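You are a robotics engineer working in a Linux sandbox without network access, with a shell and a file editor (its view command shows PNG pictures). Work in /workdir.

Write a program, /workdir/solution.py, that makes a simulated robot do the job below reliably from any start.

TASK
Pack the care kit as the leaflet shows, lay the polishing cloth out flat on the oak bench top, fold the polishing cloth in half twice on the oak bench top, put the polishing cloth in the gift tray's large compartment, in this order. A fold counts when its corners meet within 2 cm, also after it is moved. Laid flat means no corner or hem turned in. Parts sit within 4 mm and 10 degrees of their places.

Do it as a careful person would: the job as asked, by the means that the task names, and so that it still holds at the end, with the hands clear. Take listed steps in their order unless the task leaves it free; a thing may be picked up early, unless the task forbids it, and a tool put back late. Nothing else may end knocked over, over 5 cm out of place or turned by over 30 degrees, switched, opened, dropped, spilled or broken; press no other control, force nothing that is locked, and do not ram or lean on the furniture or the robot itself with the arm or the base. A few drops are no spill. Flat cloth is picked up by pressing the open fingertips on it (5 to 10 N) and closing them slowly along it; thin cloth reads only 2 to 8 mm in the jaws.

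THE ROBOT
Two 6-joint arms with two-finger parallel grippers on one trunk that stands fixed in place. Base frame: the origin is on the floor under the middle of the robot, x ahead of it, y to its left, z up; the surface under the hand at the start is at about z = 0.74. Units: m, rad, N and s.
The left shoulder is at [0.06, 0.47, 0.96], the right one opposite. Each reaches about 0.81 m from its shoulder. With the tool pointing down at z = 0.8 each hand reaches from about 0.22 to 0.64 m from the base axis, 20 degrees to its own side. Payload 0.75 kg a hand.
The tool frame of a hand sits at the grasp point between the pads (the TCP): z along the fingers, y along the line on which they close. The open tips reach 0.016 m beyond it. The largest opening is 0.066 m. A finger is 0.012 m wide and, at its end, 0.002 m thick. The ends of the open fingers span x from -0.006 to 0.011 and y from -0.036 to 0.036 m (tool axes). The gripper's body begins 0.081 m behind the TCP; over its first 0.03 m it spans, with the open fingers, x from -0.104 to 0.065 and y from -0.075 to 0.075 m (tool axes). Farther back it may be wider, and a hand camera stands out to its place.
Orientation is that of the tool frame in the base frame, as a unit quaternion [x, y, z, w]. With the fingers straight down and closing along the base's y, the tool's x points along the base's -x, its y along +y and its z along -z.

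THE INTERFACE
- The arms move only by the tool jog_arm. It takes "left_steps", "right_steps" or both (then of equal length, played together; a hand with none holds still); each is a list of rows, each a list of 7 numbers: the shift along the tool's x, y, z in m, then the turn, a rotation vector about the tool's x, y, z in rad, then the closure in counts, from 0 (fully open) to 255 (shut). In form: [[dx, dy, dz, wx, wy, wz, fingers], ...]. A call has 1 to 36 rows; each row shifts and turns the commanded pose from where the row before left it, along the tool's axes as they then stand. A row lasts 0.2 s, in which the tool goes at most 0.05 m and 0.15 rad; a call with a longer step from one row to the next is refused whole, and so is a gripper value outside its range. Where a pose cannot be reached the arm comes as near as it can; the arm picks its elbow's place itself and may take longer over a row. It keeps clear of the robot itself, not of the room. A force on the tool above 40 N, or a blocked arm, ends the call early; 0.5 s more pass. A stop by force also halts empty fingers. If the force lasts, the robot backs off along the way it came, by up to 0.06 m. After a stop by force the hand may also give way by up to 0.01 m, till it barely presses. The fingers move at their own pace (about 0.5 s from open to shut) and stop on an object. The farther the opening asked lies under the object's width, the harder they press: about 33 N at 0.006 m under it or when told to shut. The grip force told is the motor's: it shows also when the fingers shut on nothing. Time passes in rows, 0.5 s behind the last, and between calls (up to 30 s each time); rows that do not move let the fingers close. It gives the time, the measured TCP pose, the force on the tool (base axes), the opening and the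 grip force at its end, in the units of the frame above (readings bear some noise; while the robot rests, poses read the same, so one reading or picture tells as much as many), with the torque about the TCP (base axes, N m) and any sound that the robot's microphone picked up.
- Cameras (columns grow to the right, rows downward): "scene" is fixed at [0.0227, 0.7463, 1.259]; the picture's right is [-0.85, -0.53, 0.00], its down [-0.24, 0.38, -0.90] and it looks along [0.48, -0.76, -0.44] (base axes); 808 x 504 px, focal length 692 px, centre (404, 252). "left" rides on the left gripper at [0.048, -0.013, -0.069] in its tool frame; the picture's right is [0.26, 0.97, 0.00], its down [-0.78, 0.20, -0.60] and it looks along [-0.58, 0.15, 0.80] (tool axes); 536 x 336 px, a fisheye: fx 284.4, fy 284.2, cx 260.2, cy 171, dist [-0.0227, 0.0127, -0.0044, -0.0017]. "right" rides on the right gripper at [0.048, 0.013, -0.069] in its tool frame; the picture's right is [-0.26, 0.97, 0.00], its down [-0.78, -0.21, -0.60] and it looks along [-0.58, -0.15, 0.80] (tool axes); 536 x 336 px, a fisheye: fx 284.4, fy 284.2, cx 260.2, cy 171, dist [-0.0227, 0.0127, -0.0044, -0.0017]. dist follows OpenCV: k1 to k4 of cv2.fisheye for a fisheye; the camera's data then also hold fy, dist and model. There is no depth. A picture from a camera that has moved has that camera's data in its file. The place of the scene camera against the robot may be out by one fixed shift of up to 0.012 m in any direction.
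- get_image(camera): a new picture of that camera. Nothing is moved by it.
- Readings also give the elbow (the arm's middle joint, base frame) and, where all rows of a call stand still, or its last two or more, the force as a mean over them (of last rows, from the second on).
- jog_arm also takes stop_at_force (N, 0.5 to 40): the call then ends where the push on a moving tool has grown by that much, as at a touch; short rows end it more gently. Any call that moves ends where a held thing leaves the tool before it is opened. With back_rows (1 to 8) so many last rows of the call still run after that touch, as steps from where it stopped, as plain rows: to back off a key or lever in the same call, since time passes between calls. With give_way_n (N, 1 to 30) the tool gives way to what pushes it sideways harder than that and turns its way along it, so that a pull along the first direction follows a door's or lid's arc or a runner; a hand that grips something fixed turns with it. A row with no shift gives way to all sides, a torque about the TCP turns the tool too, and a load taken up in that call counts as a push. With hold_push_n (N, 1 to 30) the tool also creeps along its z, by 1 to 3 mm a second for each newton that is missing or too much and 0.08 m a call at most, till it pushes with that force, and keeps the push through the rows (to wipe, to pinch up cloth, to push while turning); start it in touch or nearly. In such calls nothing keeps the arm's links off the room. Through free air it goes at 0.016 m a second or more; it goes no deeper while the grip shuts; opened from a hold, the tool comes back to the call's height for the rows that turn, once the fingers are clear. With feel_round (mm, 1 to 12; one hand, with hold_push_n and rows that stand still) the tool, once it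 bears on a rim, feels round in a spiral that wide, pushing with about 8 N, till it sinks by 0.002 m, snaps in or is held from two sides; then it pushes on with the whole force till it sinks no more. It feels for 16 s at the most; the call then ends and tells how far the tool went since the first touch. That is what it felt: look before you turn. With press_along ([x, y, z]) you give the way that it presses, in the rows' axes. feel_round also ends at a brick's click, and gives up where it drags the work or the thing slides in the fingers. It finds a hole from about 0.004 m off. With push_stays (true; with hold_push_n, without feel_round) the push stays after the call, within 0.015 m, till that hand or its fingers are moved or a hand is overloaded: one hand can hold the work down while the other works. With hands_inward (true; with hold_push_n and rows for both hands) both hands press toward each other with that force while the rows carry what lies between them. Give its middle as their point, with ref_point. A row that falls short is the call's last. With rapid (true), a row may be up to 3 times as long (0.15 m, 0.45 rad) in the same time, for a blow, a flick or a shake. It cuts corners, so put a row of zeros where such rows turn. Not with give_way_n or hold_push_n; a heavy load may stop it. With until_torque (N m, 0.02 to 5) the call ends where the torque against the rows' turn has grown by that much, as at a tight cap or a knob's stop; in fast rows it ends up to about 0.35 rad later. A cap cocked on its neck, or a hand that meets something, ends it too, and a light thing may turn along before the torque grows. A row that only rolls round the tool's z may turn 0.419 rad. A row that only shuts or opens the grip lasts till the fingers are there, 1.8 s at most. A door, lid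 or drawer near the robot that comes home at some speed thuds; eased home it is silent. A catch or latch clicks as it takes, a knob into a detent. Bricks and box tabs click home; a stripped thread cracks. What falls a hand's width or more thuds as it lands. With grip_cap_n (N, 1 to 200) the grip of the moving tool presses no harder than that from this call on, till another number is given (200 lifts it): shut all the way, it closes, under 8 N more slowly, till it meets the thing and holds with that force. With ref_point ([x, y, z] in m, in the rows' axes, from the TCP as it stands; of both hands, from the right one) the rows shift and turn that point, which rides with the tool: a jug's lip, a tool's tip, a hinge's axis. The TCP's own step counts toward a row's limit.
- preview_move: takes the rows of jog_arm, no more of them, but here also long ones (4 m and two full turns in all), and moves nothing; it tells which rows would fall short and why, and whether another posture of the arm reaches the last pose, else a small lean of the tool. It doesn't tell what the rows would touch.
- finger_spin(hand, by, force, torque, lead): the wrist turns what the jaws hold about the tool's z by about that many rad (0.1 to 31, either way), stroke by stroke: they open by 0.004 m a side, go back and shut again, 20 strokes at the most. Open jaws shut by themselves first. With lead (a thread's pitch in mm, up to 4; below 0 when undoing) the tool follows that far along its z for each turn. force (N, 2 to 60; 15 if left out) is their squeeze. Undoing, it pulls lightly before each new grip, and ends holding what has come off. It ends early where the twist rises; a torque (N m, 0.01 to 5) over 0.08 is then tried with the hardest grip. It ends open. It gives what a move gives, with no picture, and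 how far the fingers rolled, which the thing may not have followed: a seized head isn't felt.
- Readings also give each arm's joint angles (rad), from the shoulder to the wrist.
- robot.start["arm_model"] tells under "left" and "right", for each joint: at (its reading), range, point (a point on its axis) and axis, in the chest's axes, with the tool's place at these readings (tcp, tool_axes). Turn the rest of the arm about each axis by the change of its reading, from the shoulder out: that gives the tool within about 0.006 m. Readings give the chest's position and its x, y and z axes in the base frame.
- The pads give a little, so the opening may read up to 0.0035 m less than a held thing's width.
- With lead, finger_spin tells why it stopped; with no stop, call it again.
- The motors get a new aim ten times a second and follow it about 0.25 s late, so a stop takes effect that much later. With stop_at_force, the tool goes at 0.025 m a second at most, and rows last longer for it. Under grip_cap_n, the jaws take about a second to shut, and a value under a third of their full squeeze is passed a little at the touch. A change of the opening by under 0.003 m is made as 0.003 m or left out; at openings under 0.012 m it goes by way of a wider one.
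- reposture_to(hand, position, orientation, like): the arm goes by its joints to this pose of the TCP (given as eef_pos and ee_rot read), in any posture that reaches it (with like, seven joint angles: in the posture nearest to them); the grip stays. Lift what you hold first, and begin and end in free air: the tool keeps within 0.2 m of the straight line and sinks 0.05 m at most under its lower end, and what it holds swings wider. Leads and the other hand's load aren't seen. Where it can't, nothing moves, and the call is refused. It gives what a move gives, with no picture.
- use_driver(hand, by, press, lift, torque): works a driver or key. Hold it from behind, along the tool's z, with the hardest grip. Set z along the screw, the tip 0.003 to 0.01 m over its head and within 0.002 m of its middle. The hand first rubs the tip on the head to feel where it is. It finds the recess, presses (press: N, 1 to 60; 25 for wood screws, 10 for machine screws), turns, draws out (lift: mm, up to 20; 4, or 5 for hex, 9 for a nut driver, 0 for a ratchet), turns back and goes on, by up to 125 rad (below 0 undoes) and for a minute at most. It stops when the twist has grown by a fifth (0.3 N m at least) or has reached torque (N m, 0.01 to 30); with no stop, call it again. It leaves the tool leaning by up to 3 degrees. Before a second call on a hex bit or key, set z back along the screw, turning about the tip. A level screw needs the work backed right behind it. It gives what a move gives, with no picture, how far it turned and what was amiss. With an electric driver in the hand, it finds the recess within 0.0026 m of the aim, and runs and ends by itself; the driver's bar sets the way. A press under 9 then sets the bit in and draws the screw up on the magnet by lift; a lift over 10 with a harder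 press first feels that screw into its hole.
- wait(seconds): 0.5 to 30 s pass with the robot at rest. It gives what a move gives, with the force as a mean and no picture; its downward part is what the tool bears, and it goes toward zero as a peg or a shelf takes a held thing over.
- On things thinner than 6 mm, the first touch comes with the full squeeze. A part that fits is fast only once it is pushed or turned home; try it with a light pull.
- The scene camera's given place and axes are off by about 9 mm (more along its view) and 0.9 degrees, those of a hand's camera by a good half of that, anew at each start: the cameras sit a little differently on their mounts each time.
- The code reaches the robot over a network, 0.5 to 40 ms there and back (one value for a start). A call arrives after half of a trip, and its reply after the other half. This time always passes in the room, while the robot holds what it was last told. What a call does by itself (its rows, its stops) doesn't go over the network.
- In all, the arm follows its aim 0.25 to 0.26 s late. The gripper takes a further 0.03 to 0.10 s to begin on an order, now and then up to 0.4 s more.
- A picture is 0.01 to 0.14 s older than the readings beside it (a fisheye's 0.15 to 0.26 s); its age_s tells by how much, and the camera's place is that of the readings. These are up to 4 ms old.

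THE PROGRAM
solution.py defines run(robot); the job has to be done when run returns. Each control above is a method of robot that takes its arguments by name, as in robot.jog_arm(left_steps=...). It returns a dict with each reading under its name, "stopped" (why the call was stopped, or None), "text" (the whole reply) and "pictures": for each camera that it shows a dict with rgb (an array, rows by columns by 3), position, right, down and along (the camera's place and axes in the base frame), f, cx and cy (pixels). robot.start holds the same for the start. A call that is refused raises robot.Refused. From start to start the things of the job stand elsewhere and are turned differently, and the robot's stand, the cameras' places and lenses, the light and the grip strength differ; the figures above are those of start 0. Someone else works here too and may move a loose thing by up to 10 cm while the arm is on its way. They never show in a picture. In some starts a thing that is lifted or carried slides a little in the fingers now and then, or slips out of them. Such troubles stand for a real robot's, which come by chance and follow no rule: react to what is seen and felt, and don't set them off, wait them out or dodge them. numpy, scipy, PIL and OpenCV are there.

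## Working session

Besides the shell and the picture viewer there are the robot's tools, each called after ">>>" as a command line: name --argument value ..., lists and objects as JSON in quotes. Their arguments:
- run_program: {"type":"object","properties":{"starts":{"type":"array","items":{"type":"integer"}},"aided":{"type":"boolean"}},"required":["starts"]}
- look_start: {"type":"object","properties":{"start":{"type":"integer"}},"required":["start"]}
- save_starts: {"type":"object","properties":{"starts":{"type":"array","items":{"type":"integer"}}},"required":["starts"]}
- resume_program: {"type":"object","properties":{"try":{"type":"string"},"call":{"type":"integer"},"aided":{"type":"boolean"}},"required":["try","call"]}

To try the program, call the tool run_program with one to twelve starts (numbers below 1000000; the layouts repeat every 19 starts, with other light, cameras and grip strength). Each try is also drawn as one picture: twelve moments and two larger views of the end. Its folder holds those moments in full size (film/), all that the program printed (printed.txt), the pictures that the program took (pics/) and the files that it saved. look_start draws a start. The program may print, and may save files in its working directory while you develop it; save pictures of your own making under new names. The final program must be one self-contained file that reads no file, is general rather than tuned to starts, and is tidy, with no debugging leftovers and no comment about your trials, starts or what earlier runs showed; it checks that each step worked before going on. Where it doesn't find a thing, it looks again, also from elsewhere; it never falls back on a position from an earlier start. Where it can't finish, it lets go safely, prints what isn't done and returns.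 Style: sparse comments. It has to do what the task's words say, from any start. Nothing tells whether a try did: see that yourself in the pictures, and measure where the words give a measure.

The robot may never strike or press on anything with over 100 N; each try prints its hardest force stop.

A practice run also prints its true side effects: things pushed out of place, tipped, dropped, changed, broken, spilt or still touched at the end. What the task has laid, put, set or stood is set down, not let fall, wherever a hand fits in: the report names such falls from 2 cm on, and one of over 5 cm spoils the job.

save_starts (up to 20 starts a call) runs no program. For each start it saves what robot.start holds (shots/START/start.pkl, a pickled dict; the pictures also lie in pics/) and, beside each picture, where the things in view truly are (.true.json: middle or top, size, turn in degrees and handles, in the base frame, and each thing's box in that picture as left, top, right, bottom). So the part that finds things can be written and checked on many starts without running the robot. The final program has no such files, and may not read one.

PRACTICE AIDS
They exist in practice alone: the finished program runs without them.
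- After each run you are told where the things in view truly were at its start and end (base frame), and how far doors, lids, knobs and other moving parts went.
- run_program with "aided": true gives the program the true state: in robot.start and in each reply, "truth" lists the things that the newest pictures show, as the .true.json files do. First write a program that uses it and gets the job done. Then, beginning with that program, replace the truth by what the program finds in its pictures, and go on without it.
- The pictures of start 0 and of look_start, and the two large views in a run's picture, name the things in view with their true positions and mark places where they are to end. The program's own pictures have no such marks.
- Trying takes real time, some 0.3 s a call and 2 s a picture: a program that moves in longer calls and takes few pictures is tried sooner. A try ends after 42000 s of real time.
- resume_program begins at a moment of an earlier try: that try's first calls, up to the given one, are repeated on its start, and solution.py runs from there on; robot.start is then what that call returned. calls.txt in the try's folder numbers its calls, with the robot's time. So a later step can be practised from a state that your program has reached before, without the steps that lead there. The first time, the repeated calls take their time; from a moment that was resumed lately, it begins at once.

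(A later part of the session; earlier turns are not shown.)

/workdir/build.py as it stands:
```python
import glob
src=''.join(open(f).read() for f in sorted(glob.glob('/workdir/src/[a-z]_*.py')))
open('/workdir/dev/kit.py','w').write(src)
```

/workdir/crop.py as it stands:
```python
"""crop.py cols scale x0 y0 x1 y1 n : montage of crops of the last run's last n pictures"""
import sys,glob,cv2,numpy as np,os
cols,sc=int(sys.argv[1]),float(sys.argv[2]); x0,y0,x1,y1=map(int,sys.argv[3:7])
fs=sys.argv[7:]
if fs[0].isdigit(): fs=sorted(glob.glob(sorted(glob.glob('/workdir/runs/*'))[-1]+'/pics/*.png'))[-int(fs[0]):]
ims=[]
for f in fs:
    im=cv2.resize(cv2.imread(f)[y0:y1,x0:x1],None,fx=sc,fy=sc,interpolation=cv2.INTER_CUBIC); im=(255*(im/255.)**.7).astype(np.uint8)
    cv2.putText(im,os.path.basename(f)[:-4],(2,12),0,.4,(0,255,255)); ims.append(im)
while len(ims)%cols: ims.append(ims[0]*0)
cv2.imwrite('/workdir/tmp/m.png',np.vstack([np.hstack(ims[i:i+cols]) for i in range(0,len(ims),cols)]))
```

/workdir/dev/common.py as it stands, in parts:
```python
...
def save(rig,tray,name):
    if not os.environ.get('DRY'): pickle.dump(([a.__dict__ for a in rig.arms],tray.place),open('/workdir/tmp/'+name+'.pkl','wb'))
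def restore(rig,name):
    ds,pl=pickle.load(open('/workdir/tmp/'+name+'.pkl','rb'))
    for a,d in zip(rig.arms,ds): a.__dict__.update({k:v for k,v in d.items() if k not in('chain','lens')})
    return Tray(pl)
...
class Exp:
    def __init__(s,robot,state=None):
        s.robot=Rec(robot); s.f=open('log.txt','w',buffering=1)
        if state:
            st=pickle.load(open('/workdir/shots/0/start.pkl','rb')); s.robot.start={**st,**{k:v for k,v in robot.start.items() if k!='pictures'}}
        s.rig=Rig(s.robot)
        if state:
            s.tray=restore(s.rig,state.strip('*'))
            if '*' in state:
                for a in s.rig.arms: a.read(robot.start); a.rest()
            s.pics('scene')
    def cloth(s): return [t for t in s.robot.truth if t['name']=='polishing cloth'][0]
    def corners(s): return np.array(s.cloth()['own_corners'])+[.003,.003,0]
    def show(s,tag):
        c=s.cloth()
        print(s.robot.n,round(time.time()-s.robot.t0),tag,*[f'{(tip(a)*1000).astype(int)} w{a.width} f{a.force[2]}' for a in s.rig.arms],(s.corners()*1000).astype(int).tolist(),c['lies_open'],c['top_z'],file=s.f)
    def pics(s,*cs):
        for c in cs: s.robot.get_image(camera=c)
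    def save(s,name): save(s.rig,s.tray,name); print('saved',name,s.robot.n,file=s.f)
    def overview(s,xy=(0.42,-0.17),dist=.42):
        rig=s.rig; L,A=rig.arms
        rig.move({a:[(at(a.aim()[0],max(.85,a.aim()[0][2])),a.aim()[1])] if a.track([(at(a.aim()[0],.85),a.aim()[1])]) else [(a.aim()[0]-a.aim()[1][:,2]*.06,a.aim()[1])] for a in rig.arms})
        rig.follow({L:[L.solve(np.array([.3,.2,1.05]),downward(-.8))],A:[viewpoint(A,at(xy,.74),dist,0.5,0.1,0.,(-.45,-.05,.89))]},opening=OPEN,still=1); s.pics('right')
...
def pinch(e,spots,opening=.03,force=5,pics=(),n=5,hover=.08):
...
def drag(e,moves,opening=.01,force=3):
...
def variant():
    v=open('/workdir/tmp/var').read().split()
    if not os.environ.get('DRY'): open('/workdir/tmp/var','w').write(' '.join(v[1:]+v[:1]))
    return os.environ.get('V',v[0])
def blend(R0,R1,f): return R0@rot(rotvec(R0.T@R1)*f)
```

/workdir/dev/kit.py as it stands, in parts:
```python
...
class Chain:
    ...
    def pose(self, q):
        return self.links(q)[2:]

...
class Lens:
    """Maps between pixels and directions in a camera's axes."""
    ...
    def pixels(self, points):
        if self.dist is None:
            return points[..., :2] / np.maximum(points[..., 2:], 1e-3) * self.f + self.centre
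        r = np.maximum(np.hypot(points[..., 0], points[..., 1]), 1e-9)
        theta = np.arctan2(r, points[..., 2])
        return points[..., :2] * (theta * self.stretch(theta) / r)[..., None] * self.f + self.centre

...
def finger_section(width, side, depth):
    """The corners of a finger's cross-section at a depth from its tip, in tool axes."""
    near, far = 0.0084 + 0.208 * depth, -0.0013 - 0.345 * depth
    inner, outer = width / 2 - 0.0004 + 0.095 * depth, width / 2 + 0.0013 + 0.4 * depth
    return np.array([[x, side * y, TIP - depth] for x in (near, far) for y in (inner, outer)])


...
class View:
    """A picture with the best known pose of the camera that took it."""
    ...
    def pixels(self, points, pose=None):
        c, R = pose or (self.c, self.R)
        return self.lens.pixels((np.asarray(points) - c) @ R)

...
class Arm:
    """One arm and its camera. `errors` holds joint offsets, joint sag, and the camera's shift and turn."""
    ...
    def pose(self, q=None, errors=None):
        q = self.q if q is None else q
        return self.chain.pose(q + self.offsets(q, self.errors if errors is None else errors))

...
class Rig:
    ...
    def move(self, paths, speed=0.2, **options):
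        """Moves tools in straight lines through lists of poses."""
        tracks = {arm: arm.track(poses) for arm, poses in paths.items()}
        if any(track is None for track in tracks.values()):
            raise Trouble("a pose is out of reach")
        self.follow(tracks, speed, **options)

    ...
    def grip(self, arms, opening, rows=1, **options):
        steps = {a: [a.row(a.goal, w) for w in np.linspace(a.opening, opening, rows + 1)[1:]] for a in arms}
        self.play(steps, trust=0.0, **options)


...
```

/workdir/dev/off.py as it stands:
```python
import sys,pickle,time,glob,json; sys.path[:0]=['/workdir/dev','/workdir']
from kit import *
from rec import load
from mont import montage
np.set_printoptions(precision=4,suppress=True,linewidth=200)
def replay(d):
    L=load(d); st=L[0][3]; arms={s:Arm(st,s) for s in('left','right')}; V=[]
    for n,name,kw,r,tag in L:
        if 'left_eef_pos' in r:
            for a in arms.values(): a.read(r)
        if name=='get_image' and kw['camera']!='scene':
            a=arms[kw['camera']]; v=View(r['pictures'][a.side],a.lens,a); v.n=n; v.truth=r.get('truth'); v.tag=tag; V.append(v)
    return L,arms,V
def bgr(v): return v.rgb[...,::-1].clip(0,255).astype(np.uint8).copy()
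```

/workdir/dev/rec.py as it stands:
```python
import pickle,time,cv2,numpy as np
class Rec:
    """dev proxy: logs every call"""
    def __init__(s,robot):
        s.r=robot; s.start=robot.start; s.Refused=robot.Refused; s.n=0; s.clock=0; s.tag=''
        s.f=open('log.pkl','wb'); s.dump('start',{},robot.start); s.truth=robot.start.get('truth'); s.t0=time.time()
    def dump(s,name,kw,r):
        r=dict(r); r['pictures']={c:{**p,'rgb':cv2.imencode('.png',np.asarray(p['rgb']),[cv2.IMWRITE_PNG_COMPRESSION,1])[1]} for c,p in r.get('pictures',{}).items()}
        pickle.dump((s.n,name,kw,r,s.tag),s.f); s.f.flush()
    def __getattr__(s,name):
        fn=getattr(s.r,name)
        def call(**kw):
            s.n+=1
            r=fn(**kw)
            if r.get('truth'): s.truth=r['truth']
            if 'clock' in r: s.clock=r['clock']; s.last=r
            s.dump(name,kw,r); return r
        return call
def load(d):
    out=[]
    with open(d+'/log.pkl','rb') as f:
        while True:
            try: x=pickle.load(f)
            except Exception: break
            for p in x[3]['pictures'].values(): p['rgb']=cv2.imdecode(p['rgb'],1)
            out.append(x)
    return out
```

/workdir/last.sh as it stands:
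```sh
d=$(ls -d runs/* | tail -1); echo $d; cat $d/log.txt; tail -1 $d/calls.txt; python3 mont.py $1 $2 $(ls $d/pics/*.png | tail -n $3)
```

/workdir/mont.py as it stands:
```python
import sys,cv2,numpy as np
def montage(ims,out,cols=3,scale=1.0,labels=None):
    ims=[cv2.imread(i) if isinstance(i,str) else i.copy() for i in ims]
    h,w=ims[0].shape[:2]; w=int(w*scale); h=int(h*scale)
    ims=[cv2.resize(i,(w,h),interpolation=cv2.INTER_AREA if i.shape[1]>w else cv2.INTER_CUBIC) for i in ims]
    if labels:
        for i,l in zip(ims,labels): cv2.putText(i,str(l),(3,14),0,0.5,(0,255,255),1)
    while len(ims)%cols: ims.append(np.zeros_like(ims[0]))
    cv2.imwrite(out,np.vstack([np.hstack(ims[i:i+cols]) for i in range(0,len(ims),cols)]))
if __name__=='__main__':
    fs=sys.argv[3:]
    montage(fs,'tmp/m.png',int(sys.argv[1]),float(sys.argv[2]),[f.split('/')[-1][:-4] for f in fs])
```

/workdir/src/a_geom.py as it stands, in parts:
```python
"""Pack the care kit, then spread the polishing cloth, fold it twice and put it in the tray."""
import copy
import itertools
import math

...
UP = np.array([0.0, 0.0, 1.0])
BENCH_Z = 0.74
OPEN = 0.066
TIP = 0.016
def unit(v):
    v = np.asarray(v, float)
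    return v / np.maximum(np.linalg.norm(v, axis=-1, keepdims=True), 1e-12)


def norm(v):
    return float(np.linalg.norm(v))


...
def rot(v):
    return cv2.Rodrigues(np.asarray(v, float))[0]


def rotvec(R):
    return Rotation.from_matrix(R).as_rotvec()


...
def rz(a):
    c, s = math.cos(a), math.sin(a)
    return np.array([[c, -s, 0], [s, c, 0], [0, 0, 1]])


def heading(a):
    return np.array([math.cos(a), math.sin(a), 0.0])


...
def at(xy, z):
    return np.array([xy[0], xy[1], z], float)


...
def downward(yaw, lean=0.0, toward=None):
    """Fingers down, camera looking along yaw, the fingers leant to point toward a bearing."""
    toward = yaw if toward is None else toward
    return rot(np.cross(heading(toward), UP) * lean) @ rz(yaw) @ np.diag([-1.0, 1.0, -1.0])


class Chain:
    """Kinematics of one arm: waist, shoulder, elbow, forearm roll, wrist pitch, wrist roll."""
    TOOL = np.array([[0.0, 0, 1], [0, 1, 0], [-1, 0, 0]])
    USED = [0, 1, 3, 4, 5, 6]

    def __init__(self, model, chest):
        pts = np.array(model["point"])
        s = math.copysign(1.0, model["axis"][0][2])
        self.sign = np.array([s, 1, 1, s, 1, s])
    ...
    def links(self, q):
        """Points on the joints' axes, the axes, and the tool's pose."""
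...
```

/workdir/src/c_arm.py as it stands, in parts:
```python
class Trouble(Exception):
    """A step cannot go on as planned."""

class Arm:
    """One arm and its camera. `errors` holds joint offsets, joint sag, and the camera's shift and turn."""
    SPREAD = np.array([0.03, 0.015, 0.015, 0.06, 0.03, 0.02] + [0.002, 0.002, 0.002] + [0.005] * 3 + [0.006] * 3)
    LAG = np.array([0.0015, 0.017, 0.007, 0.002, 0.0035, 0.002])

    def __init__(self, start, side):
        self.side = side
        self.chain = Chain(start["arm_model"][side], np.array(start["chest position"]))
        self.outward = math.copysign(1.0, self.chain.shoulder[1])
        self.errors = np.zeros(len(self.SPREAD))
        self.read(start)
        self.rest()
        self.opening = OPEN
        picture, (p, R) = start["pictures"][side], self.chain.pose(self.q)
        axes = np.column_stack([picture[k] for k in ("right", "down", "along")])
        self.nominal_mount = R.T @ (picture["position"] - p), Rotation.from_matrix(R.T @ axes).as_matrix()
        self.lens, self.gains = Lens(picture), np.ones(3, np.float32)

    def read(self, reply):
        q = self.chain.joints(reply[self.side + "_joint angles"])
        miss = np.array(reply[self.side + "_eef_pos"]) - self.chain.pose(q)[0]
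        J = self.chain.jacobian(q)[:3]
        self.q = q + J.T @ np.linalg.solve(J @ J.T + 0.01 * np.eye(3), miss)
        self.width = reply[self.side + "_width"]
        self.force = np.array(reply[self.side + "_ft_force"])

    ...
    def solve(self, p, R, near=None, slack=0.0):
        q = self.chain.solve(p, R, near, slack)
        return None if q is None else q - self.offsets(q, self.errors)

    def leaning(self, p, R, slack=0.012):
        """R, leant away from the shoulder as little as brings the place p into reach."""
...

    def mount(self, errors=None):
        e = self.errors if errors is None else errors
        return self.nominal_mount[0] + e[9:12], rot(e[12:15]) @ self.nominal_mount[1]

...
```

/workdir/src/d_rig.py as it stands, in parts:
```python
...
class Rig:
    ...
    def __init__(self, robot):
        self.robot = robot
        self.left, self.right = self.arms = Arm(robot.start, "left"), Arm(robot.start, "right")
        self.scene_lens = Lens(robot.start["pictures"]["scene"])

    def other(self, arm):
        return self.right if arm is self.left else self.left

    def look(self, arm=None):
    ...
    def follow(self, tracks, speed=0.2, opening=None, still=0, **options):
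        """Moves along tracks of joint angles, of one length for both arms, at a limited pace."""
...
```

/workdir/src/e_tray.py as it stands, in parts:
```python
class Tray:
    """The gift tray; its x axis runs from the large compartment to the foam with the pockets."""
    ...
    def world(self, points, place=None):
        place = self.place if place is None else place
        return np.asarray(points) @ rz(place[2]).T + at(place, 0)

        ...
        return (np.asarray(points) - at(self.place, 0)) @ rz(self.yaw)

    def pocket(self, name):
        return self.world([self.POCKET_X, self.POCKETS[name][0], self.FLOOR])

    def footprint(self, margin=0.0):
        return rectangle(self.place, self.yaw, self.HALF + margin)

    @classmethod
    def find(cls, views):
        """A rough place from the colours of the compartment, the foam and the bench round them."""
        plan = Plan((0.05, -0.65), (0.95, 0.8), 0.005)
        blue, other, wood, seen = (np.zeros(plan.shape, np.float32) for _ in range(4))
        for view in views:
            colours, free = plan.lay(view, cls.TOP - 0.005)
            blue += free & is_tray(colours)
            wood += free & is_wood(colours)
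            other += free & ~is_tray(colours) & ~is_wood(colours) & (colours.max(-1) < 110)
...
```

```bash
cd /workdir && for d in $(ls -d runs/* | tail -4); do cat $d/log.txt; tail -1 $d/calls.txt; done; python3 crop.py 5 0.75 60 0 480 280 $(for d in $(ls -d runs/* | tail -4); do ls $d/pics/*.png | tail -5; done)
```

```text
A
  pinch left t 4.7 dz -0.0071 w 0.002 g 32.9 f [ 0.8 -1.8  9.5]
  pinch right t 3.9 dz -0.0002 w 0.002 g 33.0 f [-1.3 -2.4 10.4]
7 39 pinched [326 -48 757] w0.002 f8.5 [ 322 -282  742] w0.002 f10.4 [[309, -30, 747], [307, -291, 755], [565, -319, 741], [576, -43, 751]] 0.94 0.757
10 51 over [554 -54 759] w0.002 f13.8 [ 562 -293  756] w0.0018 f2.3 [[538, -39, 751], [550, -302, 773], [565, -319, 741], [589, -49, 751]] 0.49 0.773
16 61 fold1 [ 300  206 1034] w0.0659 f2.7 [ 463 -187  955] w0.066 f-6.7 [[607, -40, 753], [589, -312, 742], [565, -320, 741], [591, -47, 747]] 0.52 0.757
saved fold1A 16
172 261.9 s get_image
B
162 242.7 s jog_arm
C
  pinch left t 8.3 dz 0.0001 w 0.0057 g 6.6 f [-5.6  7.7  9.5]
  pinch right t 8.9 dz -0.0001 w 0.006 g 5.8 f [-2.  -1.4 10.6]
7 48 pinched [323 -60 747] w0.0056 f9.9 [ 322 -269  745] w0.006 f10.6 [[324, -51, 756], [314, -295, 758], [577, -305, 741], [557, -29, 751]] 0.94 0.758
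163 261.7 s jog_arm
D
  pinch left t 8.5 dz 0.0001 w 0.0025 g 7.6 f [-4.  10.  10.6]
163 254.1 s jog_arm
```

View /workdir/tmp/m.png

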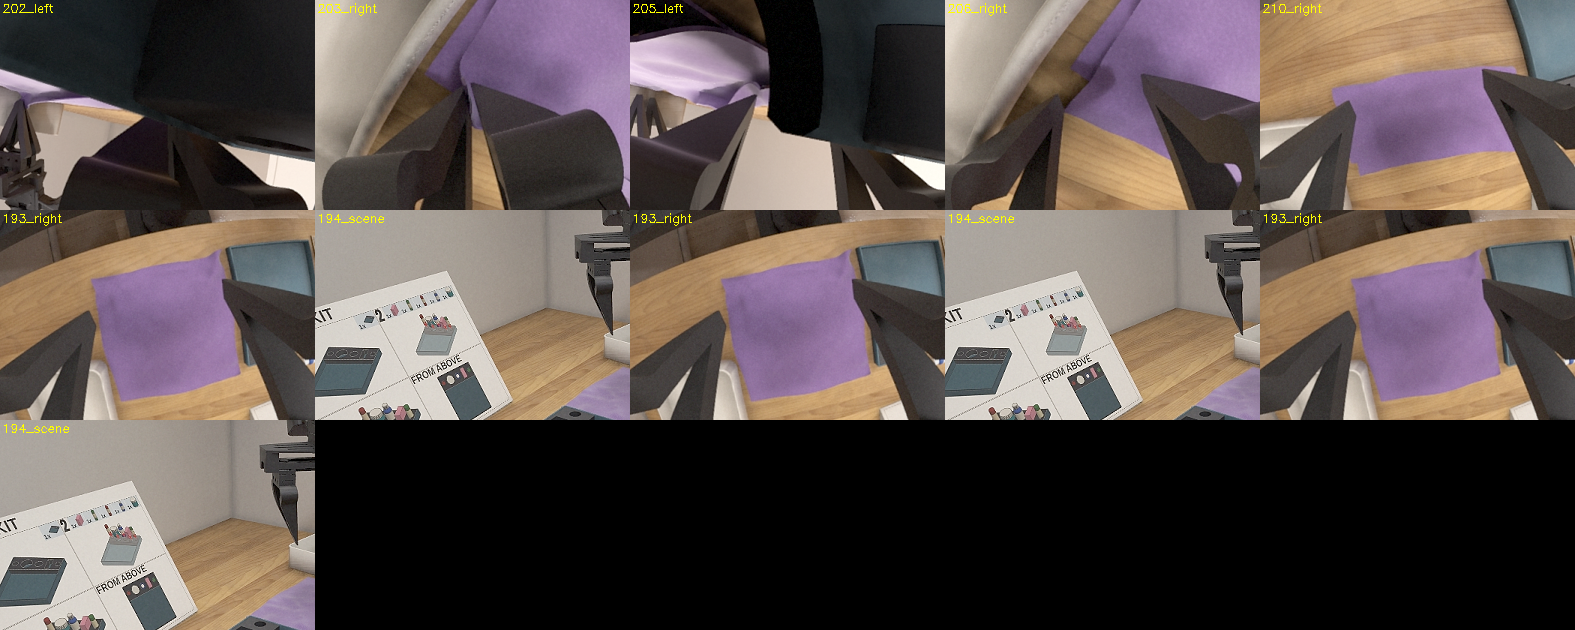

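```bash
cd /workdir
cat > dev/h1.py <<'E'
from off import *
ims=[]
B=[((-.022,-.053,-.108),(.03,.053,-.081)),((-.104,-.022,-.135),(-.06,.022,-.088)),((-.06,-.022,-.135),(-.02,.022,-.105)),((-.02,-.03,-.2),(.02,.03,-.108)),((.03,-.03,-.1),(.065,.03,-.069))]
for s in (0,2,5,7,9,11):
    st=pickle.load(open(f'/workdir/shots/{s}/start.pkl','rb')); a=Arm(st,'left'); pic=st['pictures']['scene']; v=View(pic,Lens(pic))
    p,R=a.pose(); im=(255*(bgr(v)/255.)**.5).astype(np.uint8); im=cv2.resize(im,None,fx=2,fy=2,interpolation=cv2.INTER_CUBIC)
    for lo,hi in B[:2]+B[3:]:
        c=np.array(list(itertools.product(*zip(lo,hi)))); uv=(v.pixels(p+c@R.T)*2).astype(int)
        for i in range(8):
            for k in(1,2,4):
                if i&k==0: cv2.line(im,tuple(map(int,uv[i])),tuple(map(int,uv[i|k])),(0,255,0),1)
    u=(v.pixels(p+R@[-.02,0,-.09])*2).astype(int); im=cv2.copyMakeBorder(im,400,400,400,400,0)
    ims.append(im[u[1]+180:u[1]+620,u[0]+150:u[0]+650])
cv2.imwrite('/workdir/tmp/m.png',np.vstack([np.hstack(ims[:3]),np.hstack(ims[3:])]))
E
python3 dev/h1.py
```

```text
(no output)
```

View /workdir/tmp/m.png

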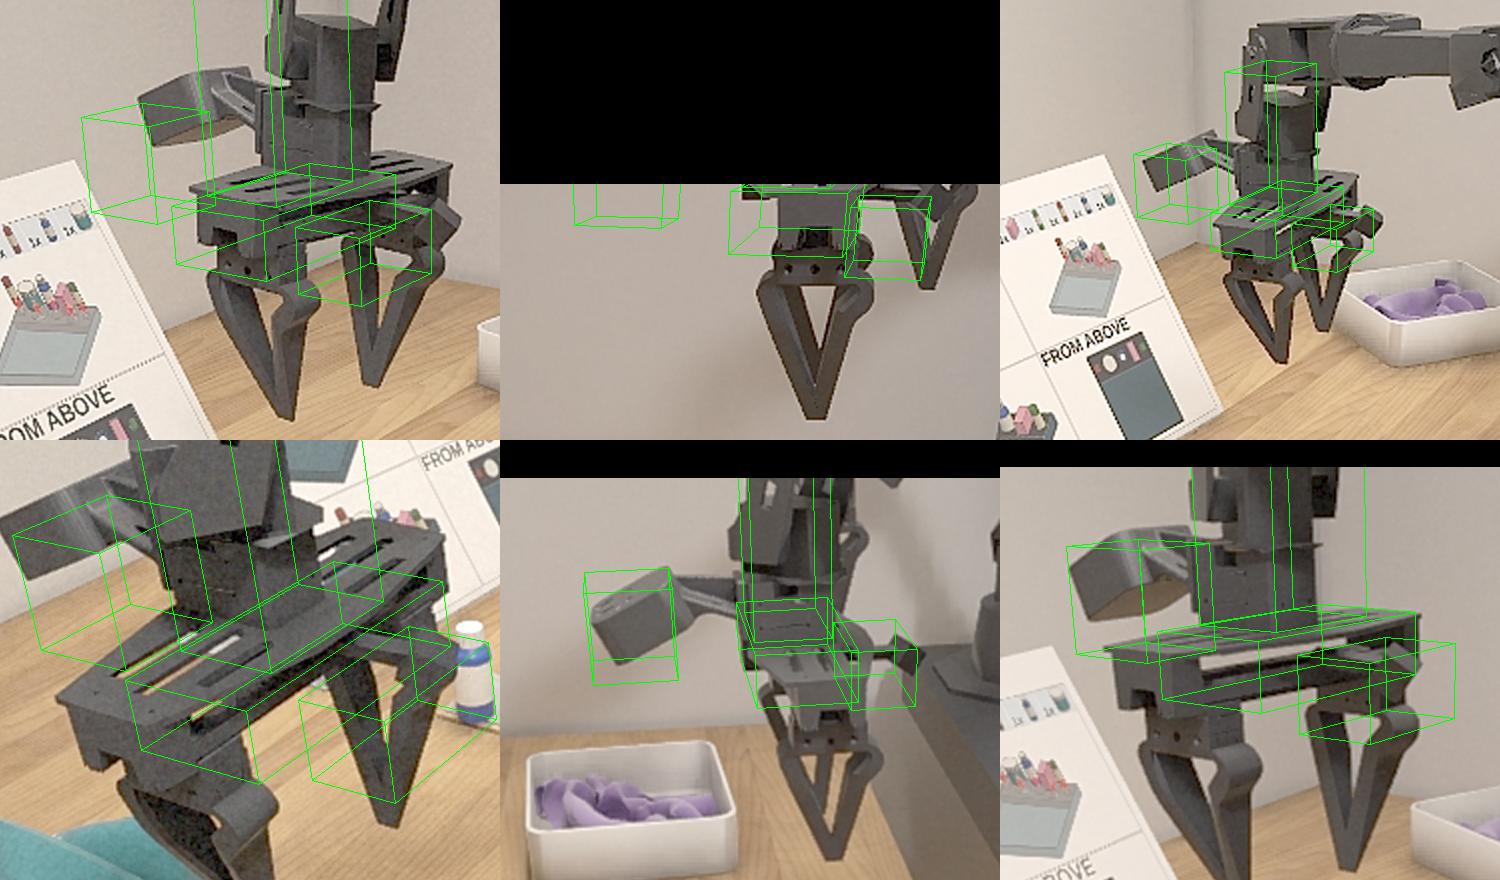

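```bash
cd /workdir && python3 - <<'E'
s=open('src/a_geom.py').read()
s=s.replace("import copy\n","import copy\nimport functools\n")
s=s.replace('''class Chain:''','''def blend(R0, R1, share):
    return R0 @ rot(rotvec(R0.T @ R1) * share)


class Solid:
    """A box, rounded about its z axis by a radius; with no width of its own it is a cylinder."""

    def __init__(self, centre, R, half, radius=0.0):
        self.centre, self.R, self.half, self.radius = np.array(centre, float), R, np.array(half, float), radius

    def gaps(self, points):
        x, y, z = (np.abs((points - self.centre) @ self.R) - self.half).T
        side = np.hypot(np.maximum(x, 0), np.maximum(y, 0)) + np.minimum(np.maximum(x, y), 0) - self.radius
        return np.hypot(np.maximum(side, 0), np.maximum(z, 0)) + np.minimum(np.maximum(side, z), 0)


def walls(centre, yaw, half, height, thickness):
    """The four walls of an open box on the bench."""
    return [Solid(at(centre, BENCH_Z + height / 2) + heading(yaw + k * math.pi / 2) * (half[k % 2] - thickness / 2),
                  rz(yaw + k * math.pi / 2), (thickness / 2, half[1 - k % 2], height / 2)) for k in range(4)]


class Chain:''')
open('src/a_geom.py','w').write(s)

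s=open('src/c_arm.py').read()
s=s.replace('''class Arm:''','''def shell(low, high, step=0.014):
    """Points on the edges of a box and on its face toward the fingertips."""
    axes = [np.linspace(a, b, math.ceil((b - a) / step) + 1) for a, b in zip(low, high)]
    points = np.array(list(itertools.product(*axes)))
    outer = np.isclose(points, low) | np.isclose(points, high)
    return points[(outer.sum(1) >= 2) | np.isclose(points[:, 2], high[2])]


HAND_BODY = np.vstack([shell((-0.022, -0.075, -0.108), (0.024, 0.075, -0.081)),
                       shell((-0.104, -0.022, -0.138), (-0.06, 0.022, -0.101)),
                       shell((0.035, -0.025, -0.1), (0.065, 0.025, -0.073)),
                       shell((-0.022, -0.03, -0.2), (0.022, 0.03, -0.125), 0.03)])
HAND_BALLS = np.array([[0, y, z] for y in (-0.055, -0.02, 0.02, 0.055) for z in (-0.095, -0.055)]
                      + [[0, -0.02, -0.012], [0, 0.02, -0.012], [-0.08, 0, -0.118], [-0.04, 0, -0.12],
                         [0.045, 0, -0.085], [0, 0, -0.135], [0, 0, -0.17]])
TIPS = np.array([0.0035, 0.0, TIP])


@functools.lru_cache(maxsize=None)
def finger_points(width):
    depths = (0, 0.006, 0.012, 0.02, 0.028, 0.036, 0.045, 0.055, 0.065, 0.075)
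    return np.vstack([finger_section(width, side, d) for side in (-1, 1) for d in depths])


def tip_pose(xy, height, R):
    """The tool's pose with its fingertips at a height over a place on the bench."""
    return at(xy, BENCH_Z + height + 0.005 * abs(R[2, 0])) - R @ TIPS, R


class Arm:''')
s=s.replace('''    def mount(self''','''    def tips(self):
        p, R = self.pose()
        return p + R @ TIPS

    def balls(self, q):
        """The middles of balls of 0.035 m radius that cover the arm and the hand."""
        points, _, p, R = self.chain.links(q + self.offsets(q, self.errors))
        return np.vstack([np.linspace(points[1], points[2], 6)[2:], np.linspace(points[2], points[3], 9)[1:],
                          p + HAND_BALLS @ R.T])

    def mount(self''')
s=s.replace("        self.opening = OPEN\n","        self.opening, self.load = OPEN, np.zeros((0, 3))\n")
open('src/c_arm.py','w').write(s)

s=open('src/d_rig.py').read()
s=s.replace('''"scene"])

    def other''','''"scene"])
        self.room = {"bench": [Solid((0.7, 0, BENCH_Z - 0.1), np.eye(3), (0.6, 1.0, 0.1))],
                     "trunk": [Solid((0, 0, 0.7), np.eye(3), (0.17, 0.6, 0.135))]}

    def other''')
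s+='''
    def gap(self, points, ignore=()):
        """The least distance from points to the known things in the room."""
        return min(solid.gaps(points).min() for name, solids in self.room.items() if name not in ignore
                   for solid in solids)

    def hand_gap(self, pose, opening, ignore=(), touch=()):
        """The room round a hand at a pose; its fingers alone may touch the things named in `touch`."""
        p, R = pose
        return min(self.gap(p + finger_points(round(opening, 3)) @ R.T, (*ignore, *touch)),
                   self.gap(p + HAND_BODY @ R.T, ignore) - 0.003)

    def arm_gap(self, arm, q, opening=None):
        (p, R), opening = arm.pose(q), arm.opening if opening is None else opening
        points = np.vstack([finger_points(round(opening, 3)), HAND_BODY, arm.load])
        return min(self.gap(p + points @ R.T), self.gap(arm.balls(q)[3:12]) - 0.03)

    def apart(self, arm, q, other_q=None):
        other = self.other(arm)
        offsets = arm.balls(q)[:, None] - other.balls(other.goal if other_q is None else other_q)
        return float(np.linalg.norm(offsets, axis=-1).min()) - 0.07

    def route(self, arm, q, opening):
        """Joint angles by which the arm gets to q clear of the room and the other arm, or None."""
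        def raised(q, z, pull):
            p, R = arm.pose(q)
            p = at(p - pull * unit(at(p - arm.chain.shoulder, 0)), max(z, p[2]))
            lifted = arm.solve(p, arm.leaning(p, R), q)
            return q if lifted is None or np.abs(lifted - q).max() > 1.2 else lifted

        def clear(way):
            track = np.vstack([np.linspace(a, b, int(np.abs((b - a) * [1, 1, 1, 0.4, 0.4, 0.2]).max() / 0.04) + 2)[1:]
                               for a, b in zip(way, way[1:])])
            for k in track:
                p = arm.pose(k)[0]
                need = min([0.018] + [gap - 0.002 + 0.1 * norm(p - place) for place, gap in ends])
                if self.arm_gap(arm, k, opening) < need or self.apart(arm, k) < between:
                    return None
            return track
        ends = [(arm.pose(k)[0], self.arm_gap(arm, k, opening)) for k in (arm.goal, q)]
        between = min(0.015, self.apart(arm, arm.goal) - 0.003)
        for z, pull in ((0, 0), (0.87, 0), (0.93, 0), (0.96, 0.06), (1.05, 0.04), (1.05, 0.15)):
            track = clear([arm.goal, raised(arm.goal, z, pull), raised(q, z, pull), q] if z else [arm.goal, q])
            if track is not None:
                return track
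        return None

    def go(self, arm, q, opening=None, speed=0.2, alone=True, **options):
        """Takes an arm through free air to joint angles q; if it works alone, the other one makes way."""
        if q is None:
            raise Trouble("a pose is out of reach")
        widest = max(arm.opening, opening or 0.0, arm.width)
        track = self.route(arm, q, widest)
        if track is None and alone:
            self.park(self.other(arm))
            track = self.route(arm, q, widest)
        if track is None:
            raise Trouble(f"there is no free way for the {arm.side} arm")
        self.follow({arm: track}, speed, opening, **options)

    def park(self, arm):
        q = arm.solve(arm.chain.shoulder + [0.27, -0.05 * arm.outward, 0.07], downward(0))
        if np.abs(q - arm.goal).max() > 0.1:
            self.go(arm, q, alone=False)
'''
open('src/d_rig.py','w').write(s)

s=open('src/e_tray.py').read()
s=s.replace('''    @classmethod
    def find''','''    def solids(self):
        foam = Solid(self.world([(self.FOAM_X + self.HALF[0]) / 2, 0, BENCH_Z]), rz(self.yaw),
                     ((self.HALF[0] - self.FOAM_X) / 2, self.HALF[1], self.TOP - BENCH_Z))
        floor = Solid(at(self.place, BENCH_Z), rz(self.yaw), (*self.HALF, 0.005))
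        return [foam, floor] + walls(self.place, self.yaw, self.HALF, self.TOP - BENCH_Z, 0.005)

    @classmethod
    def find''')
open('src/e_tray.py','w').write(s)

s=open('dev/common.py').read()
s=s.replace("            s.pics('scene')\n","            s.pics('scene'); s.furnish()\n",1)
s=s.replace("    def cloth(s)",'''    def furnish(s):
        r=s.rig.room; r['tray']=s.tray.solids()
        r['parts']=[Solid(s.tray.pocket(n)+UP*h/2,np.eye(3),(0,0,h/2),rad) for n,rad,h in zip(Tray.POCKETS,(.01,.022,.015,.025,.01),(.064,.048,.076,.046,.064))]
        for t in s.robot.truth:
            if t['name']=='small basket': r['basket']=walls(t['centre'],math.radians(t['yaw']),np.array(t['size'][:2])/2,.06,.006)
    def cloth(s)''')
s=s.replace("if k not in('chain','lens')","if k not in('chain','lens','load')")
open('dev/common.py','w').write(s)
E
python3 build.py
python3 - <<'E'
import json,glob,numpy as np
for s in range(19):
    T={}
    for f in glob.glob(f'/workdir/shots/{s}/**/*.true.json',recursive=True):
        for t in json.load(open(f))['things']: T[t['name']]=t
    b=T.get('small basket'); c=T.get('polishing cloth'); l=T.get('care kit leaflet')
    print(s,'basket',b and (b['centre'][:2],b['yaw']+90,b['size']),'cloth',c and c['centre'][:2],'leaflet',l and (l['centre'][:2],l['yaw']+90))
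E
```

```text
0 basket None cloth [0.572, -0.428] leaflet ([0.77, 0.198], 3.0)
1 basket ([0.574, -0.384], -29.0, [0.2, 0.19, 0.06]) cloth [0.577, -0.387] leaflet None
2 basket ([0.48, -0.34], 6.0, [0.2, 0.19, 0.06]) cloth [0.484, -0.341] leaflet None
3 basket ([0.479, -0.457], -16.0, [0.2, 0.19, 0.06]) cloth [0.482, -0.459] leaflet None
4 basket ([0.52, -0.384], -16.0, [0.2, 0.19, 0.06]) cloth [0.523, -0.386] leaflet None
5 basket None cloth [0.583, -0.443] leaflet ([0.785, 0.101], -4.0)
6 basket ([0.522, -0.378], 2.0, [0.2, 0.19, 0.06]) cloth [0.525, -0.379] leaflet ([0.736, 0.131], 11.0)
7 basket None cloth [0.691, -0.315] leaflet None
8 basket None cloth [0.633, -0.456] leaflet None
9 basket ([0.502, -0.324], 3.0, [0.2, 0.19, 0.06]) cloth [0.506, -0.325] leaflet ([0.78, 0.054], -15.0)
10 basket None cloth [0.592, -0.406] leaflet None
11 basket None cloth [0.662, -0.487] leaflet None
12 basket ([0.51, -0.4], -15.0, [0.2, 0.19, 0.06]) cloth [0.513, -0.402] leaflet None
13 basket None cloth [0.705, -0.418] leaflet None
14 basket None cloth [0.67, -0.454] leaflet ([0.716, 0.157], 3.0)
15 basket ([0.487, -0.394], -18.0, [0.2, 0.19, 0.06]) cloth [0.49, -0.396] leaflet ([0.792, 0.153], -17.0)
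16 basket ([0.528, -0.413], 23.0, [0.2, 0.19, 0.06]) cloth [0.532, -0.412] leaflet ([0.76, -0.011], -1.0)
17 basket ([0.509, -0.337], -12.0, [0.2, 0.19, 0.06]) cloth [0.512, -0.339] leaflet None
18 basket None cloth [0.632, -0.434] leaflet None
```

```bash
cd /workdir && cat > solution.py <<'E'
import sys; sys.path[:0]=['/workdir/dev']
from common import *
@guarded
def run(robot):
    e=Exp(robot,'flat3'); rig=e.rig; L,A=rig.arms
    b=[t for t in e.robot.truth if t['name']=='small basket'][0]; yaw=math.radians(b['yaw']+90)
    p=np.array(b['centre'])-heading(yaw)*.093+[.003,.003,0]; R=downward(yaw+math.pi/2)
    rig.go(A,A.solve(*tip_pose(p,.09,R)),.03)
    rig.move({A:[tip_pose(p,.035,R)]},.1); rig.grip([A],0,2); print('basket',A.width,file=e.f)
    q=np.array([.52,-.51,0]); R=downward(math.pi/2)
    rig.move({A:[tip_pose(q,.038,R)]},.1); rig.grip([A],.03); rig.move({A:[tip_pose(q,.1,R)]})
    e.pics('right'); e.furnish()
    C=e.corners(); p=C[1]+[.05,.035,0]
    drag(e,{A:(p,p+[-.03,-.04,0],downward(0.5))})
    C=e.corners(); p=C[2]+[-.05,.035,0]
    drag(e,{A:(p,np.array([p[0],-.32,0]),downward(0.5))})
    e.overview((.39,-.2)); e.show('flat'); e.save('flat4')
E
python3 dev/dry.py 017_start0
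```

```text
dry time 30
```

>>> resume_program --try "017_start0" --call 156 --aided true

```text
start 0: the program ran to its end; ended at 264 s after 21 calls; force stops 0; side effects: care basket was pushed out of place; picture: runs/022_start0/film.png
truly, at the start (base frame, m): silver dip jar middle [0.445, 0.251, 0.772], turned 136.0 degrees; gem wash bottle middle [0.594, 0.18, 0.755], turned -173.0 degrees; rouge stick middle [0.316, 0.266, 0.78], turned 77.0 degrees; polish stick middle [0.387, 0.24, 0.78], turned 2.0 degrees; buffing block middle [0.367, 0.295, 0.771], turned 167.0 degrees; polishing cloth middle [0.572, -0.428, 0.759], its own corners [[0.676, -0.353, 0.781], [0.496, -0.334, 0.745], [0.464, -0.491, 0.745], [0.646, -0.5, 0.747]], 40% lying open; oak bench top top [0.645, 0.085, 0.74], turned -90.0 degrees; gift tray's large compartment top [0.396, 0.085, 0.745], turned -90.0 degrees; care goods board middle [0.44, 0.265, 0.744], turned -90.0 degrees; gift tray middle [0.43, 0.085, 0.753], turned -90.0 degrees; care kit leaflet middle [0.77, 0.198, 0.873], turned -87.0 degrees
truly, at the end (base frame, m): silver dip jar middle [0.445, 0.251, 0.772], turned 136.0 degrees; gem wash bottle middle [0.594, 0.18, 0.755], turned -173.0 degrees; rouge stick middle [0.316, 0.266, 0.78], turned 77.0 degrees; polish stick middle [0.387, 0.24, 0.78], turned 2.0 degrees; buffing block middle [0.367, 0.295, 0.771], turned 167.0 degrees; polishing cloth middle [0.416, -0.217, 0.742], its own corners [[0.279, -0.073, 0.748], [0.27, -0.341, 0.746], [0.544, -0.363, 0.741], [0.549, -0.087, 0.751]], 99% lying open; oak bench top top [0.645, 0.085, 0.74], turned -90.0 degrees; gift tray's large compartment top [0.396, 0.085, 0.745], turned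 -90.0 degrees; care goods board middle [0.44, 0.265, 0.744], turned -90.0 degrees; gift tray middle [0.43, 0.085, 0.753], turned -90.0 degrees
```

```bash
cd /workdir && sh last.sh 2 0.9 2
```

```text
runs/022_start0
basket 0.0032
12 21 dragged [ 298  201 1032] w0.066 f-4.3 [ 336 -293  743] w0.0101 f7.6 [[287, -55, 746], [288, -327, 746], [567, -331, 741], [556, -55, 751]] 1.0 0.752
17 31 dragged [ 298  201 1032] w0.066 f-4.8 [ 511 -310  743] w0.01 f6.2 [[276, -69, 747], [279, -338, 746], [557, -345, 741], [545, -69, 751]] 0.99 0.752
21 37 flat [ 298  201 1032] w0.066 f-0.4 [ 362 -220 1054] w0.066 f-7.6 [[282, -69, 748], [273, -338, 746], [547, -360, 741], [552, -83, 751]] 0.99 0.753
saved flat4 21
177 264.4 s get_image
```

```bash
cd /workdir && cat > solution.py <<'E'
import sys; sys.path[:0]=['/workdir/dev']
from common import *
@guarded
def run(robot):
    e=Exp(robot,'flat4'); rig=e.rig; L,A=rig.arms; v=variant(); print(v,file=e.f)
    C=e.corners(); q=math.pi/4; off=[.015,.015]; end=[.02,.015]; op=.055
    if v=='A': R={L:(downward(-q,.45),downward(-q,.0)),A:(downward(q,.2),downward(q,-.4,0))}
    if v=='B': R={L:(downward(-q,.1),downward(-3*q,0)),A:(downward(q,0),downward(3*q,.0))}
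    if v=='C': off=[.012,.025]; end=[.025,.025]; op=.04; R={L:(downward(-2*q,.2),downward(-2*q,.2)),A:(downward(2*q,.2),downward(2*q,.2))}
    g={L:C[0]+[off[0],-off[1],0],A:C[1]+[*off,0]}
    rig.follow({A:[A.solve(*tip_pose(g[A],.1,R[A][0]))]})
    pinch(e,{a:(g[a],R[a][0]) for a in g},op,n=7); e.show('pinched')
    def pose(a,xy,h,f): return tip_pose(xy,h,a.leaning(at(xy,.756+h),blend(*R[a],f)))
    rig.move({a:[pose(a,g[a]+[.01,0,0],.135,.4)] for a in g},.12); e.pics('left','right'); e.show('up')
    C=e.corners(); t={L:C[3]+[-end[0],-end[1],0],A:C[2]+[-end[0],end[1],0]}
    fs=((.4,.105),(.75,.06),(1,.018))
    rig.move({a:[pose(a,g[a]+(t[a]-g[a])*f,h,.4+.6*f) for f,h in fs] for a in g},.1,trust=1); e.pics('left','right'); e.show('over')
    print([rig.arm_gap(a,a.goal) for a in g],file=e.f)
    rig.grip(rig.arms,.05,3); e.pics('left','right')
    e.overview((.35,-.21),.34); e.show('fold1'); e.save('fold1'+v); e.pics('scene')
E
echo A B C > tmp/var; for v in A B C; do V=$v python3 dev/dry.py 022_start0; done
```

```text
EXC Trouble('a pose is out of reach') [('run', 17), ('move', 554)]
dry time 16
EXC Trouble('a pose is out of reach') [('run', 17), ('move', 554)]
dry time 16
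EXC Trouble('a pose is out of reach') [('run', 17), ('move', 554)]
dry time 17
```

>>> resume_program --try "022_start0" --call 177 --aided true

```text
start 0: the program ran to its end; ended at 291 s after 20 calls; force stops 0; side effects: care basket was pushed out of place; picture: runs/023_start0/film.png
truly, at the start (base frame, m): silver dip jar middle [0.445, 0.251, 0.772], turned 136.0 degrees; gem wash bottle middle [0.594, 0.18, 0.755], turned -173.0 degrees; rouge stick middle [0.316, 0.266, 0.78], turned 77.0 degrees; polish stick middle [0.387, 0.24, 0.78], turned 2.0 degrees; buffing block middle [0.367, 0.295, 0.771], turned 167.0 degrees; polishing cloth middle [0.572, -0.428, 0.759], its own corners [[0.676, -0.353, 0.781], [0.496, -0.334, 0.745], [0.464, -0.491, 0.745], [0.646, -0.5, 0.747]], 40% lying open; oak bench top top [0.645, 0.085, 0.74], turned -90.0 degrees; gift tray's large compartment top [0.396, 0.085, 0.745], turned -90.0 degrees; care goods board middle [0.44, 0.265, 0.744], turned -90.0 degrees; gift tray middle [0.43, 0.085, 0.753], turned -90.0 degrees; care kit leaflet middle [0.77, 0.198, 0.873], turned -87.0 degrees
truly, at the end (base frame, m): silver dip jar middle [0.445, 0.251, 0.772], turned 136.0 degrees; gem wash bottle middle [0.594, 0.18, 0.755], turned -173.0 degrees; rouge stick middle [0.316, 0.266, 0.78], turned 77.0 degrees; polish stick middle [0.387, 0.24, 0.78], turned 2.0 degrees; buffing block middle [0.367, 0.295, 0.771], turned 167.0 degrees; polishing cloth middle [0.433, -0.222, 0.744], its own corners [[0.54, -0.107, 0.75], [0.487, -0.359, 0.75], [0.475, -0.365, 0.741], [0.497, -0.089, 0.751]], 51% lying open; oak bench top top [0.645, 0.085, 0.74], turned -90.0 degrees; gift tray's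 large compartment top [0.396, 0.085, 0.745], turned -90.0 degrees; care goods board middle [0.44, 0.265, 0.744], turned -90.0 degrees; gift tray middle [0.43, 0.085, 0.753], turned -90.0 degrees
```

>>> resume_program --try "022_start0" --call 177 --aided true

```text
start 0: the program ran to its end; ended at 275 s after 6 calls; force stops 0; side effects: care basket was pushed out of place; care cloth is still touched; picture: runs/024_start0/film.png
truly, at the start (base frame, m): silver dip jar middle [0.445, 0.251, 0.772], turned 136.0 degrees; gem wash bottle middle [0.594, 0.18, 0.755], turned -173.0 degrees; rouge stick middle [0.316, 0.266, 0.78], turned 77.0 degrees; polish stick middle [0.387, 0.24, 0.78], turned 2.0 degrees; buffing block middle [0.367, 0.295, 0.771], turned 167.0 degrees; polishing cloth middle [0.572, -0.428, 0.759], its own corners [[0.676, -0.353, 0.781], [0.496, -0.334, 0.745], [0.464, -0.491, 0.745], [0.646, -0.5, 0.747]], 40% lying open; oak bench top top [0.645, 0.085, 0.74], turned -90.0 degrees; gift tray's large compartment top [0.396, 0.085, 0.745], turned -90.0 degrees; care goods board middle [0.44, 0.265, 0.744], turned -90.0 degrees; gift tray middle [0.43, 0.085, 0.753], turned -90.0 degrees; care kit leaflet middle [0.77, 0.198, 0.873], turned -87.0 degrees
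truly, at the end (base frame, m): silver dip jar middle [0.445, 0.251, 0.772], turned 136.0 degrees; gem wash bottle middle [0.594, 0.18, 0.755], turned -173.0 degrees; rouge stick middle [0.316, 0.266, 0.78], turned 77.0 degrees; polish stick middle [0.387, 0.24, 0.78], turned 2.0 degrees; buffing block middle [0.367, 0.295, 0.771], turned 167.0 degrees; polishing cloth middle [0.416, -0.218, 0.742], its own corners [[0.285, -0.073, 0.751], [0.272, -0.341, 0.749], [0.545, -0.362, 0.741], [0.547, -0.086, 0.751]], 97% lying open; oak bench top top [0.645, 0.085, 0.74], turned -90.0 degrees; gift tray's large compartment top [0.396, 0.085, 0.745], turned -90.0 degrees; gift tray middle [0.43, 0.085, 0.753], turned -90.0 degrees; small basket middle [0.601, -0.513, 0.77], turned -91.0 degrees; care goods board middle [0.44, 0.265, 0.744], turned -90.0 degrees
EXC Stopped('stopped in row 9 (left hand): the held thing left the tool; the commanded pose is now the measured one') [('run', 12), ('pinch', 98), ('play', 526)]
```

>>> resume_program --try "022_start0" --call 177 --aided true

```text
start 0: the program ran to its end; ended at 302 s after 20 calls; force stops 0; side effects: care basket was pushed out of place; picture: runs/025_start0/film.png
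truly, at the start (base frame, m): silver dip jar middle [0.445, 0.251, 0.772], turned 136.0 degrees; gem wash bottle middle [0.594, 0.18, 0.755], turned -173.0 degrees; rouge stick middle [0.316, 0.266, 0.78], turned 77.0 degrees; polish stick middle [0.387, 0.24, 0.78], turned 2.0 degrees; buffing block middle [0.367, 0.295, 0.771], turned 167.0 degrees; polishing cloth middle [0.572, -0.428, 0.759], its own corners [[0.676, -0.353, 0.781], [0.496, -0.334, 0.745], [0.464, -0.491, 0.745], [0.646, -0.5, 0.747]], 40% lying open; oak bench top top [0.645, 0.085, 0.74], turned -90.0 degrees; gift tray's large compartment top [0.396, 0.085, 0.745], turned -90.0 degrees; care goods board middle [0.44, 0.265, 0.744], turned -90.0 degrees; gift tray middle [0.43, 0.085, 0.753], turned -90.0 degrees; care kit leaflet middle [0.77, 0.198, 0.873], turned -87.0 degrees
truly, at the end (base frame, m): silver dip jar middle [0.445, 0.251, 0.772], turned 136.0 degrees; gem wash bottle middle [0.594, 0.18, 0.755], turned -173.0 degrees; rouge stick middle [0.316, 0.266, 0.78], turned 77.0 degrees; polish stick middle [0.387, 0.24, 0.78], turned 2.0 degrees; buffing block middle [0.367, 0.295, 0.771], turned 167.0 degrees; polishing cloth middle [0.414, -0.224, 0.743], its own corners [[0.494, -0.094, 0.757], [0.462, -0.367, 0.743], [0.477, -0.362, 0.741], [0.479, -0.085, 0.751]], 53% lying open; oak bench top top [0.645, 0.085, 0.74], turned -90.0 degrees; gift tray's large compartment top [0.396, 0.085, 0.745], turned -90.0 degrees; care goods board middle [0.44, 0.265, 0.744], turned -90.0 degrees; gift tray middle [0.43, 0.085, 0.753], turned -90.0 degrees
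```

```bash
cd /workdir && for d in $(ls -d runs/* | tail -3); do cat $d/log.txt; tail -1 $d/calls.txt; done; python3 crop.py 5 0.85 100 0 440 260 $(for d in $(ls -d runs/* | tail -3); do ls $d/pics/*.png | tail -6 | head -5; done)
```

```text
A
  pinch left t 3.3 dz -0.0003 w 0.002 g 32.9 f [-5.4 11.1 11.5]
  pinch right t 3.5 dz -0.0002 w 0.0016 g 32.7 f [-3.4 -0.7  1. ]
7 27 pinched [297 -90 746] w0.002 f11.1 [ 287 -324  742] w0.0016 f1.0 [[282, -73, 753], [279, -327, 756], [536, -363, 741], [547, -87, 751]] 0.94 0.757
10 36 up [308 -82 865] w0.002 f-1.8 [ 298 -321  881] w0.0014 f-8.3 [[295, -67, 877], [294, -323, 897], [482, -362, 741], [499, -87, 751]] 0.72 0.897
13 46 over [ 476 -101  760] w0.002 f4.8 [ 462 -342  760] w0.0014 f3.4 [[461, -82, 761], [463, -346, 775], [478, -362, 741], [500, -86, 751]] 0.48 0.775
[np.float64(0.017870733728182903), np.float64(0.01764091134404208)]
19 56 fold1 [ 295  205 1038] w0.0658 f1.7 [ 328 -228  979] w0.066 f-0.1 [[543, -104, 750], [490, -356, 750], [478, -362, 741], [500, -86, 751]] 0.51 0.756
saved fold1A 19
197 291.2 s get_image
B
183 275.4 s jog_arm
C
  pinch left t 8.3 dz 0.0002 w 0.0023 g 33.1 f [-0.7  2.3 10. ]
  pinch right t 7.9 dz 0.0001 w 0.0036 g 7.6 f [-2.4  0.6 10.9]
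7 54 pinched [297 -98 746] w0.0023 f10.2 [ 286 -312  744] w0.0036 f10.9 [[292, -71, 752], [278, -338, 752], [539, -355, 741], [538, -79, 751]] 0.96 0.755
10 62 up [302 -95 863] w0.0023 f-4.0 [ 293 -313  878] w0.0016 f-9.4 [[297, -68, 869], [294, -340, 889], [480, -361, 741], [484, -84, 751]] 0.74 0.889
13 73 over [ 454 -110  761] w0.0022 f4.6 [ 452 -334  758] w0.0016 f4.5 [[449, -83, 753], [449, -365, 766], [479, -361, 741], [485, -84, 751]] 0.53 0.77
[np.float64(0.01763246186463127), np.float64(0.017998489705514847)]
19 85 fold1 [ 296  203 1037] w0.066 f3.3 [ 329 -229  974] w0.0657 f-7.4 [[497, -91, 757], [465, -364, 743], [480, -359, 741], [482, -82, 751]] 0.53 0.758
saved fold1C 19
197 302.4 s get_image
```

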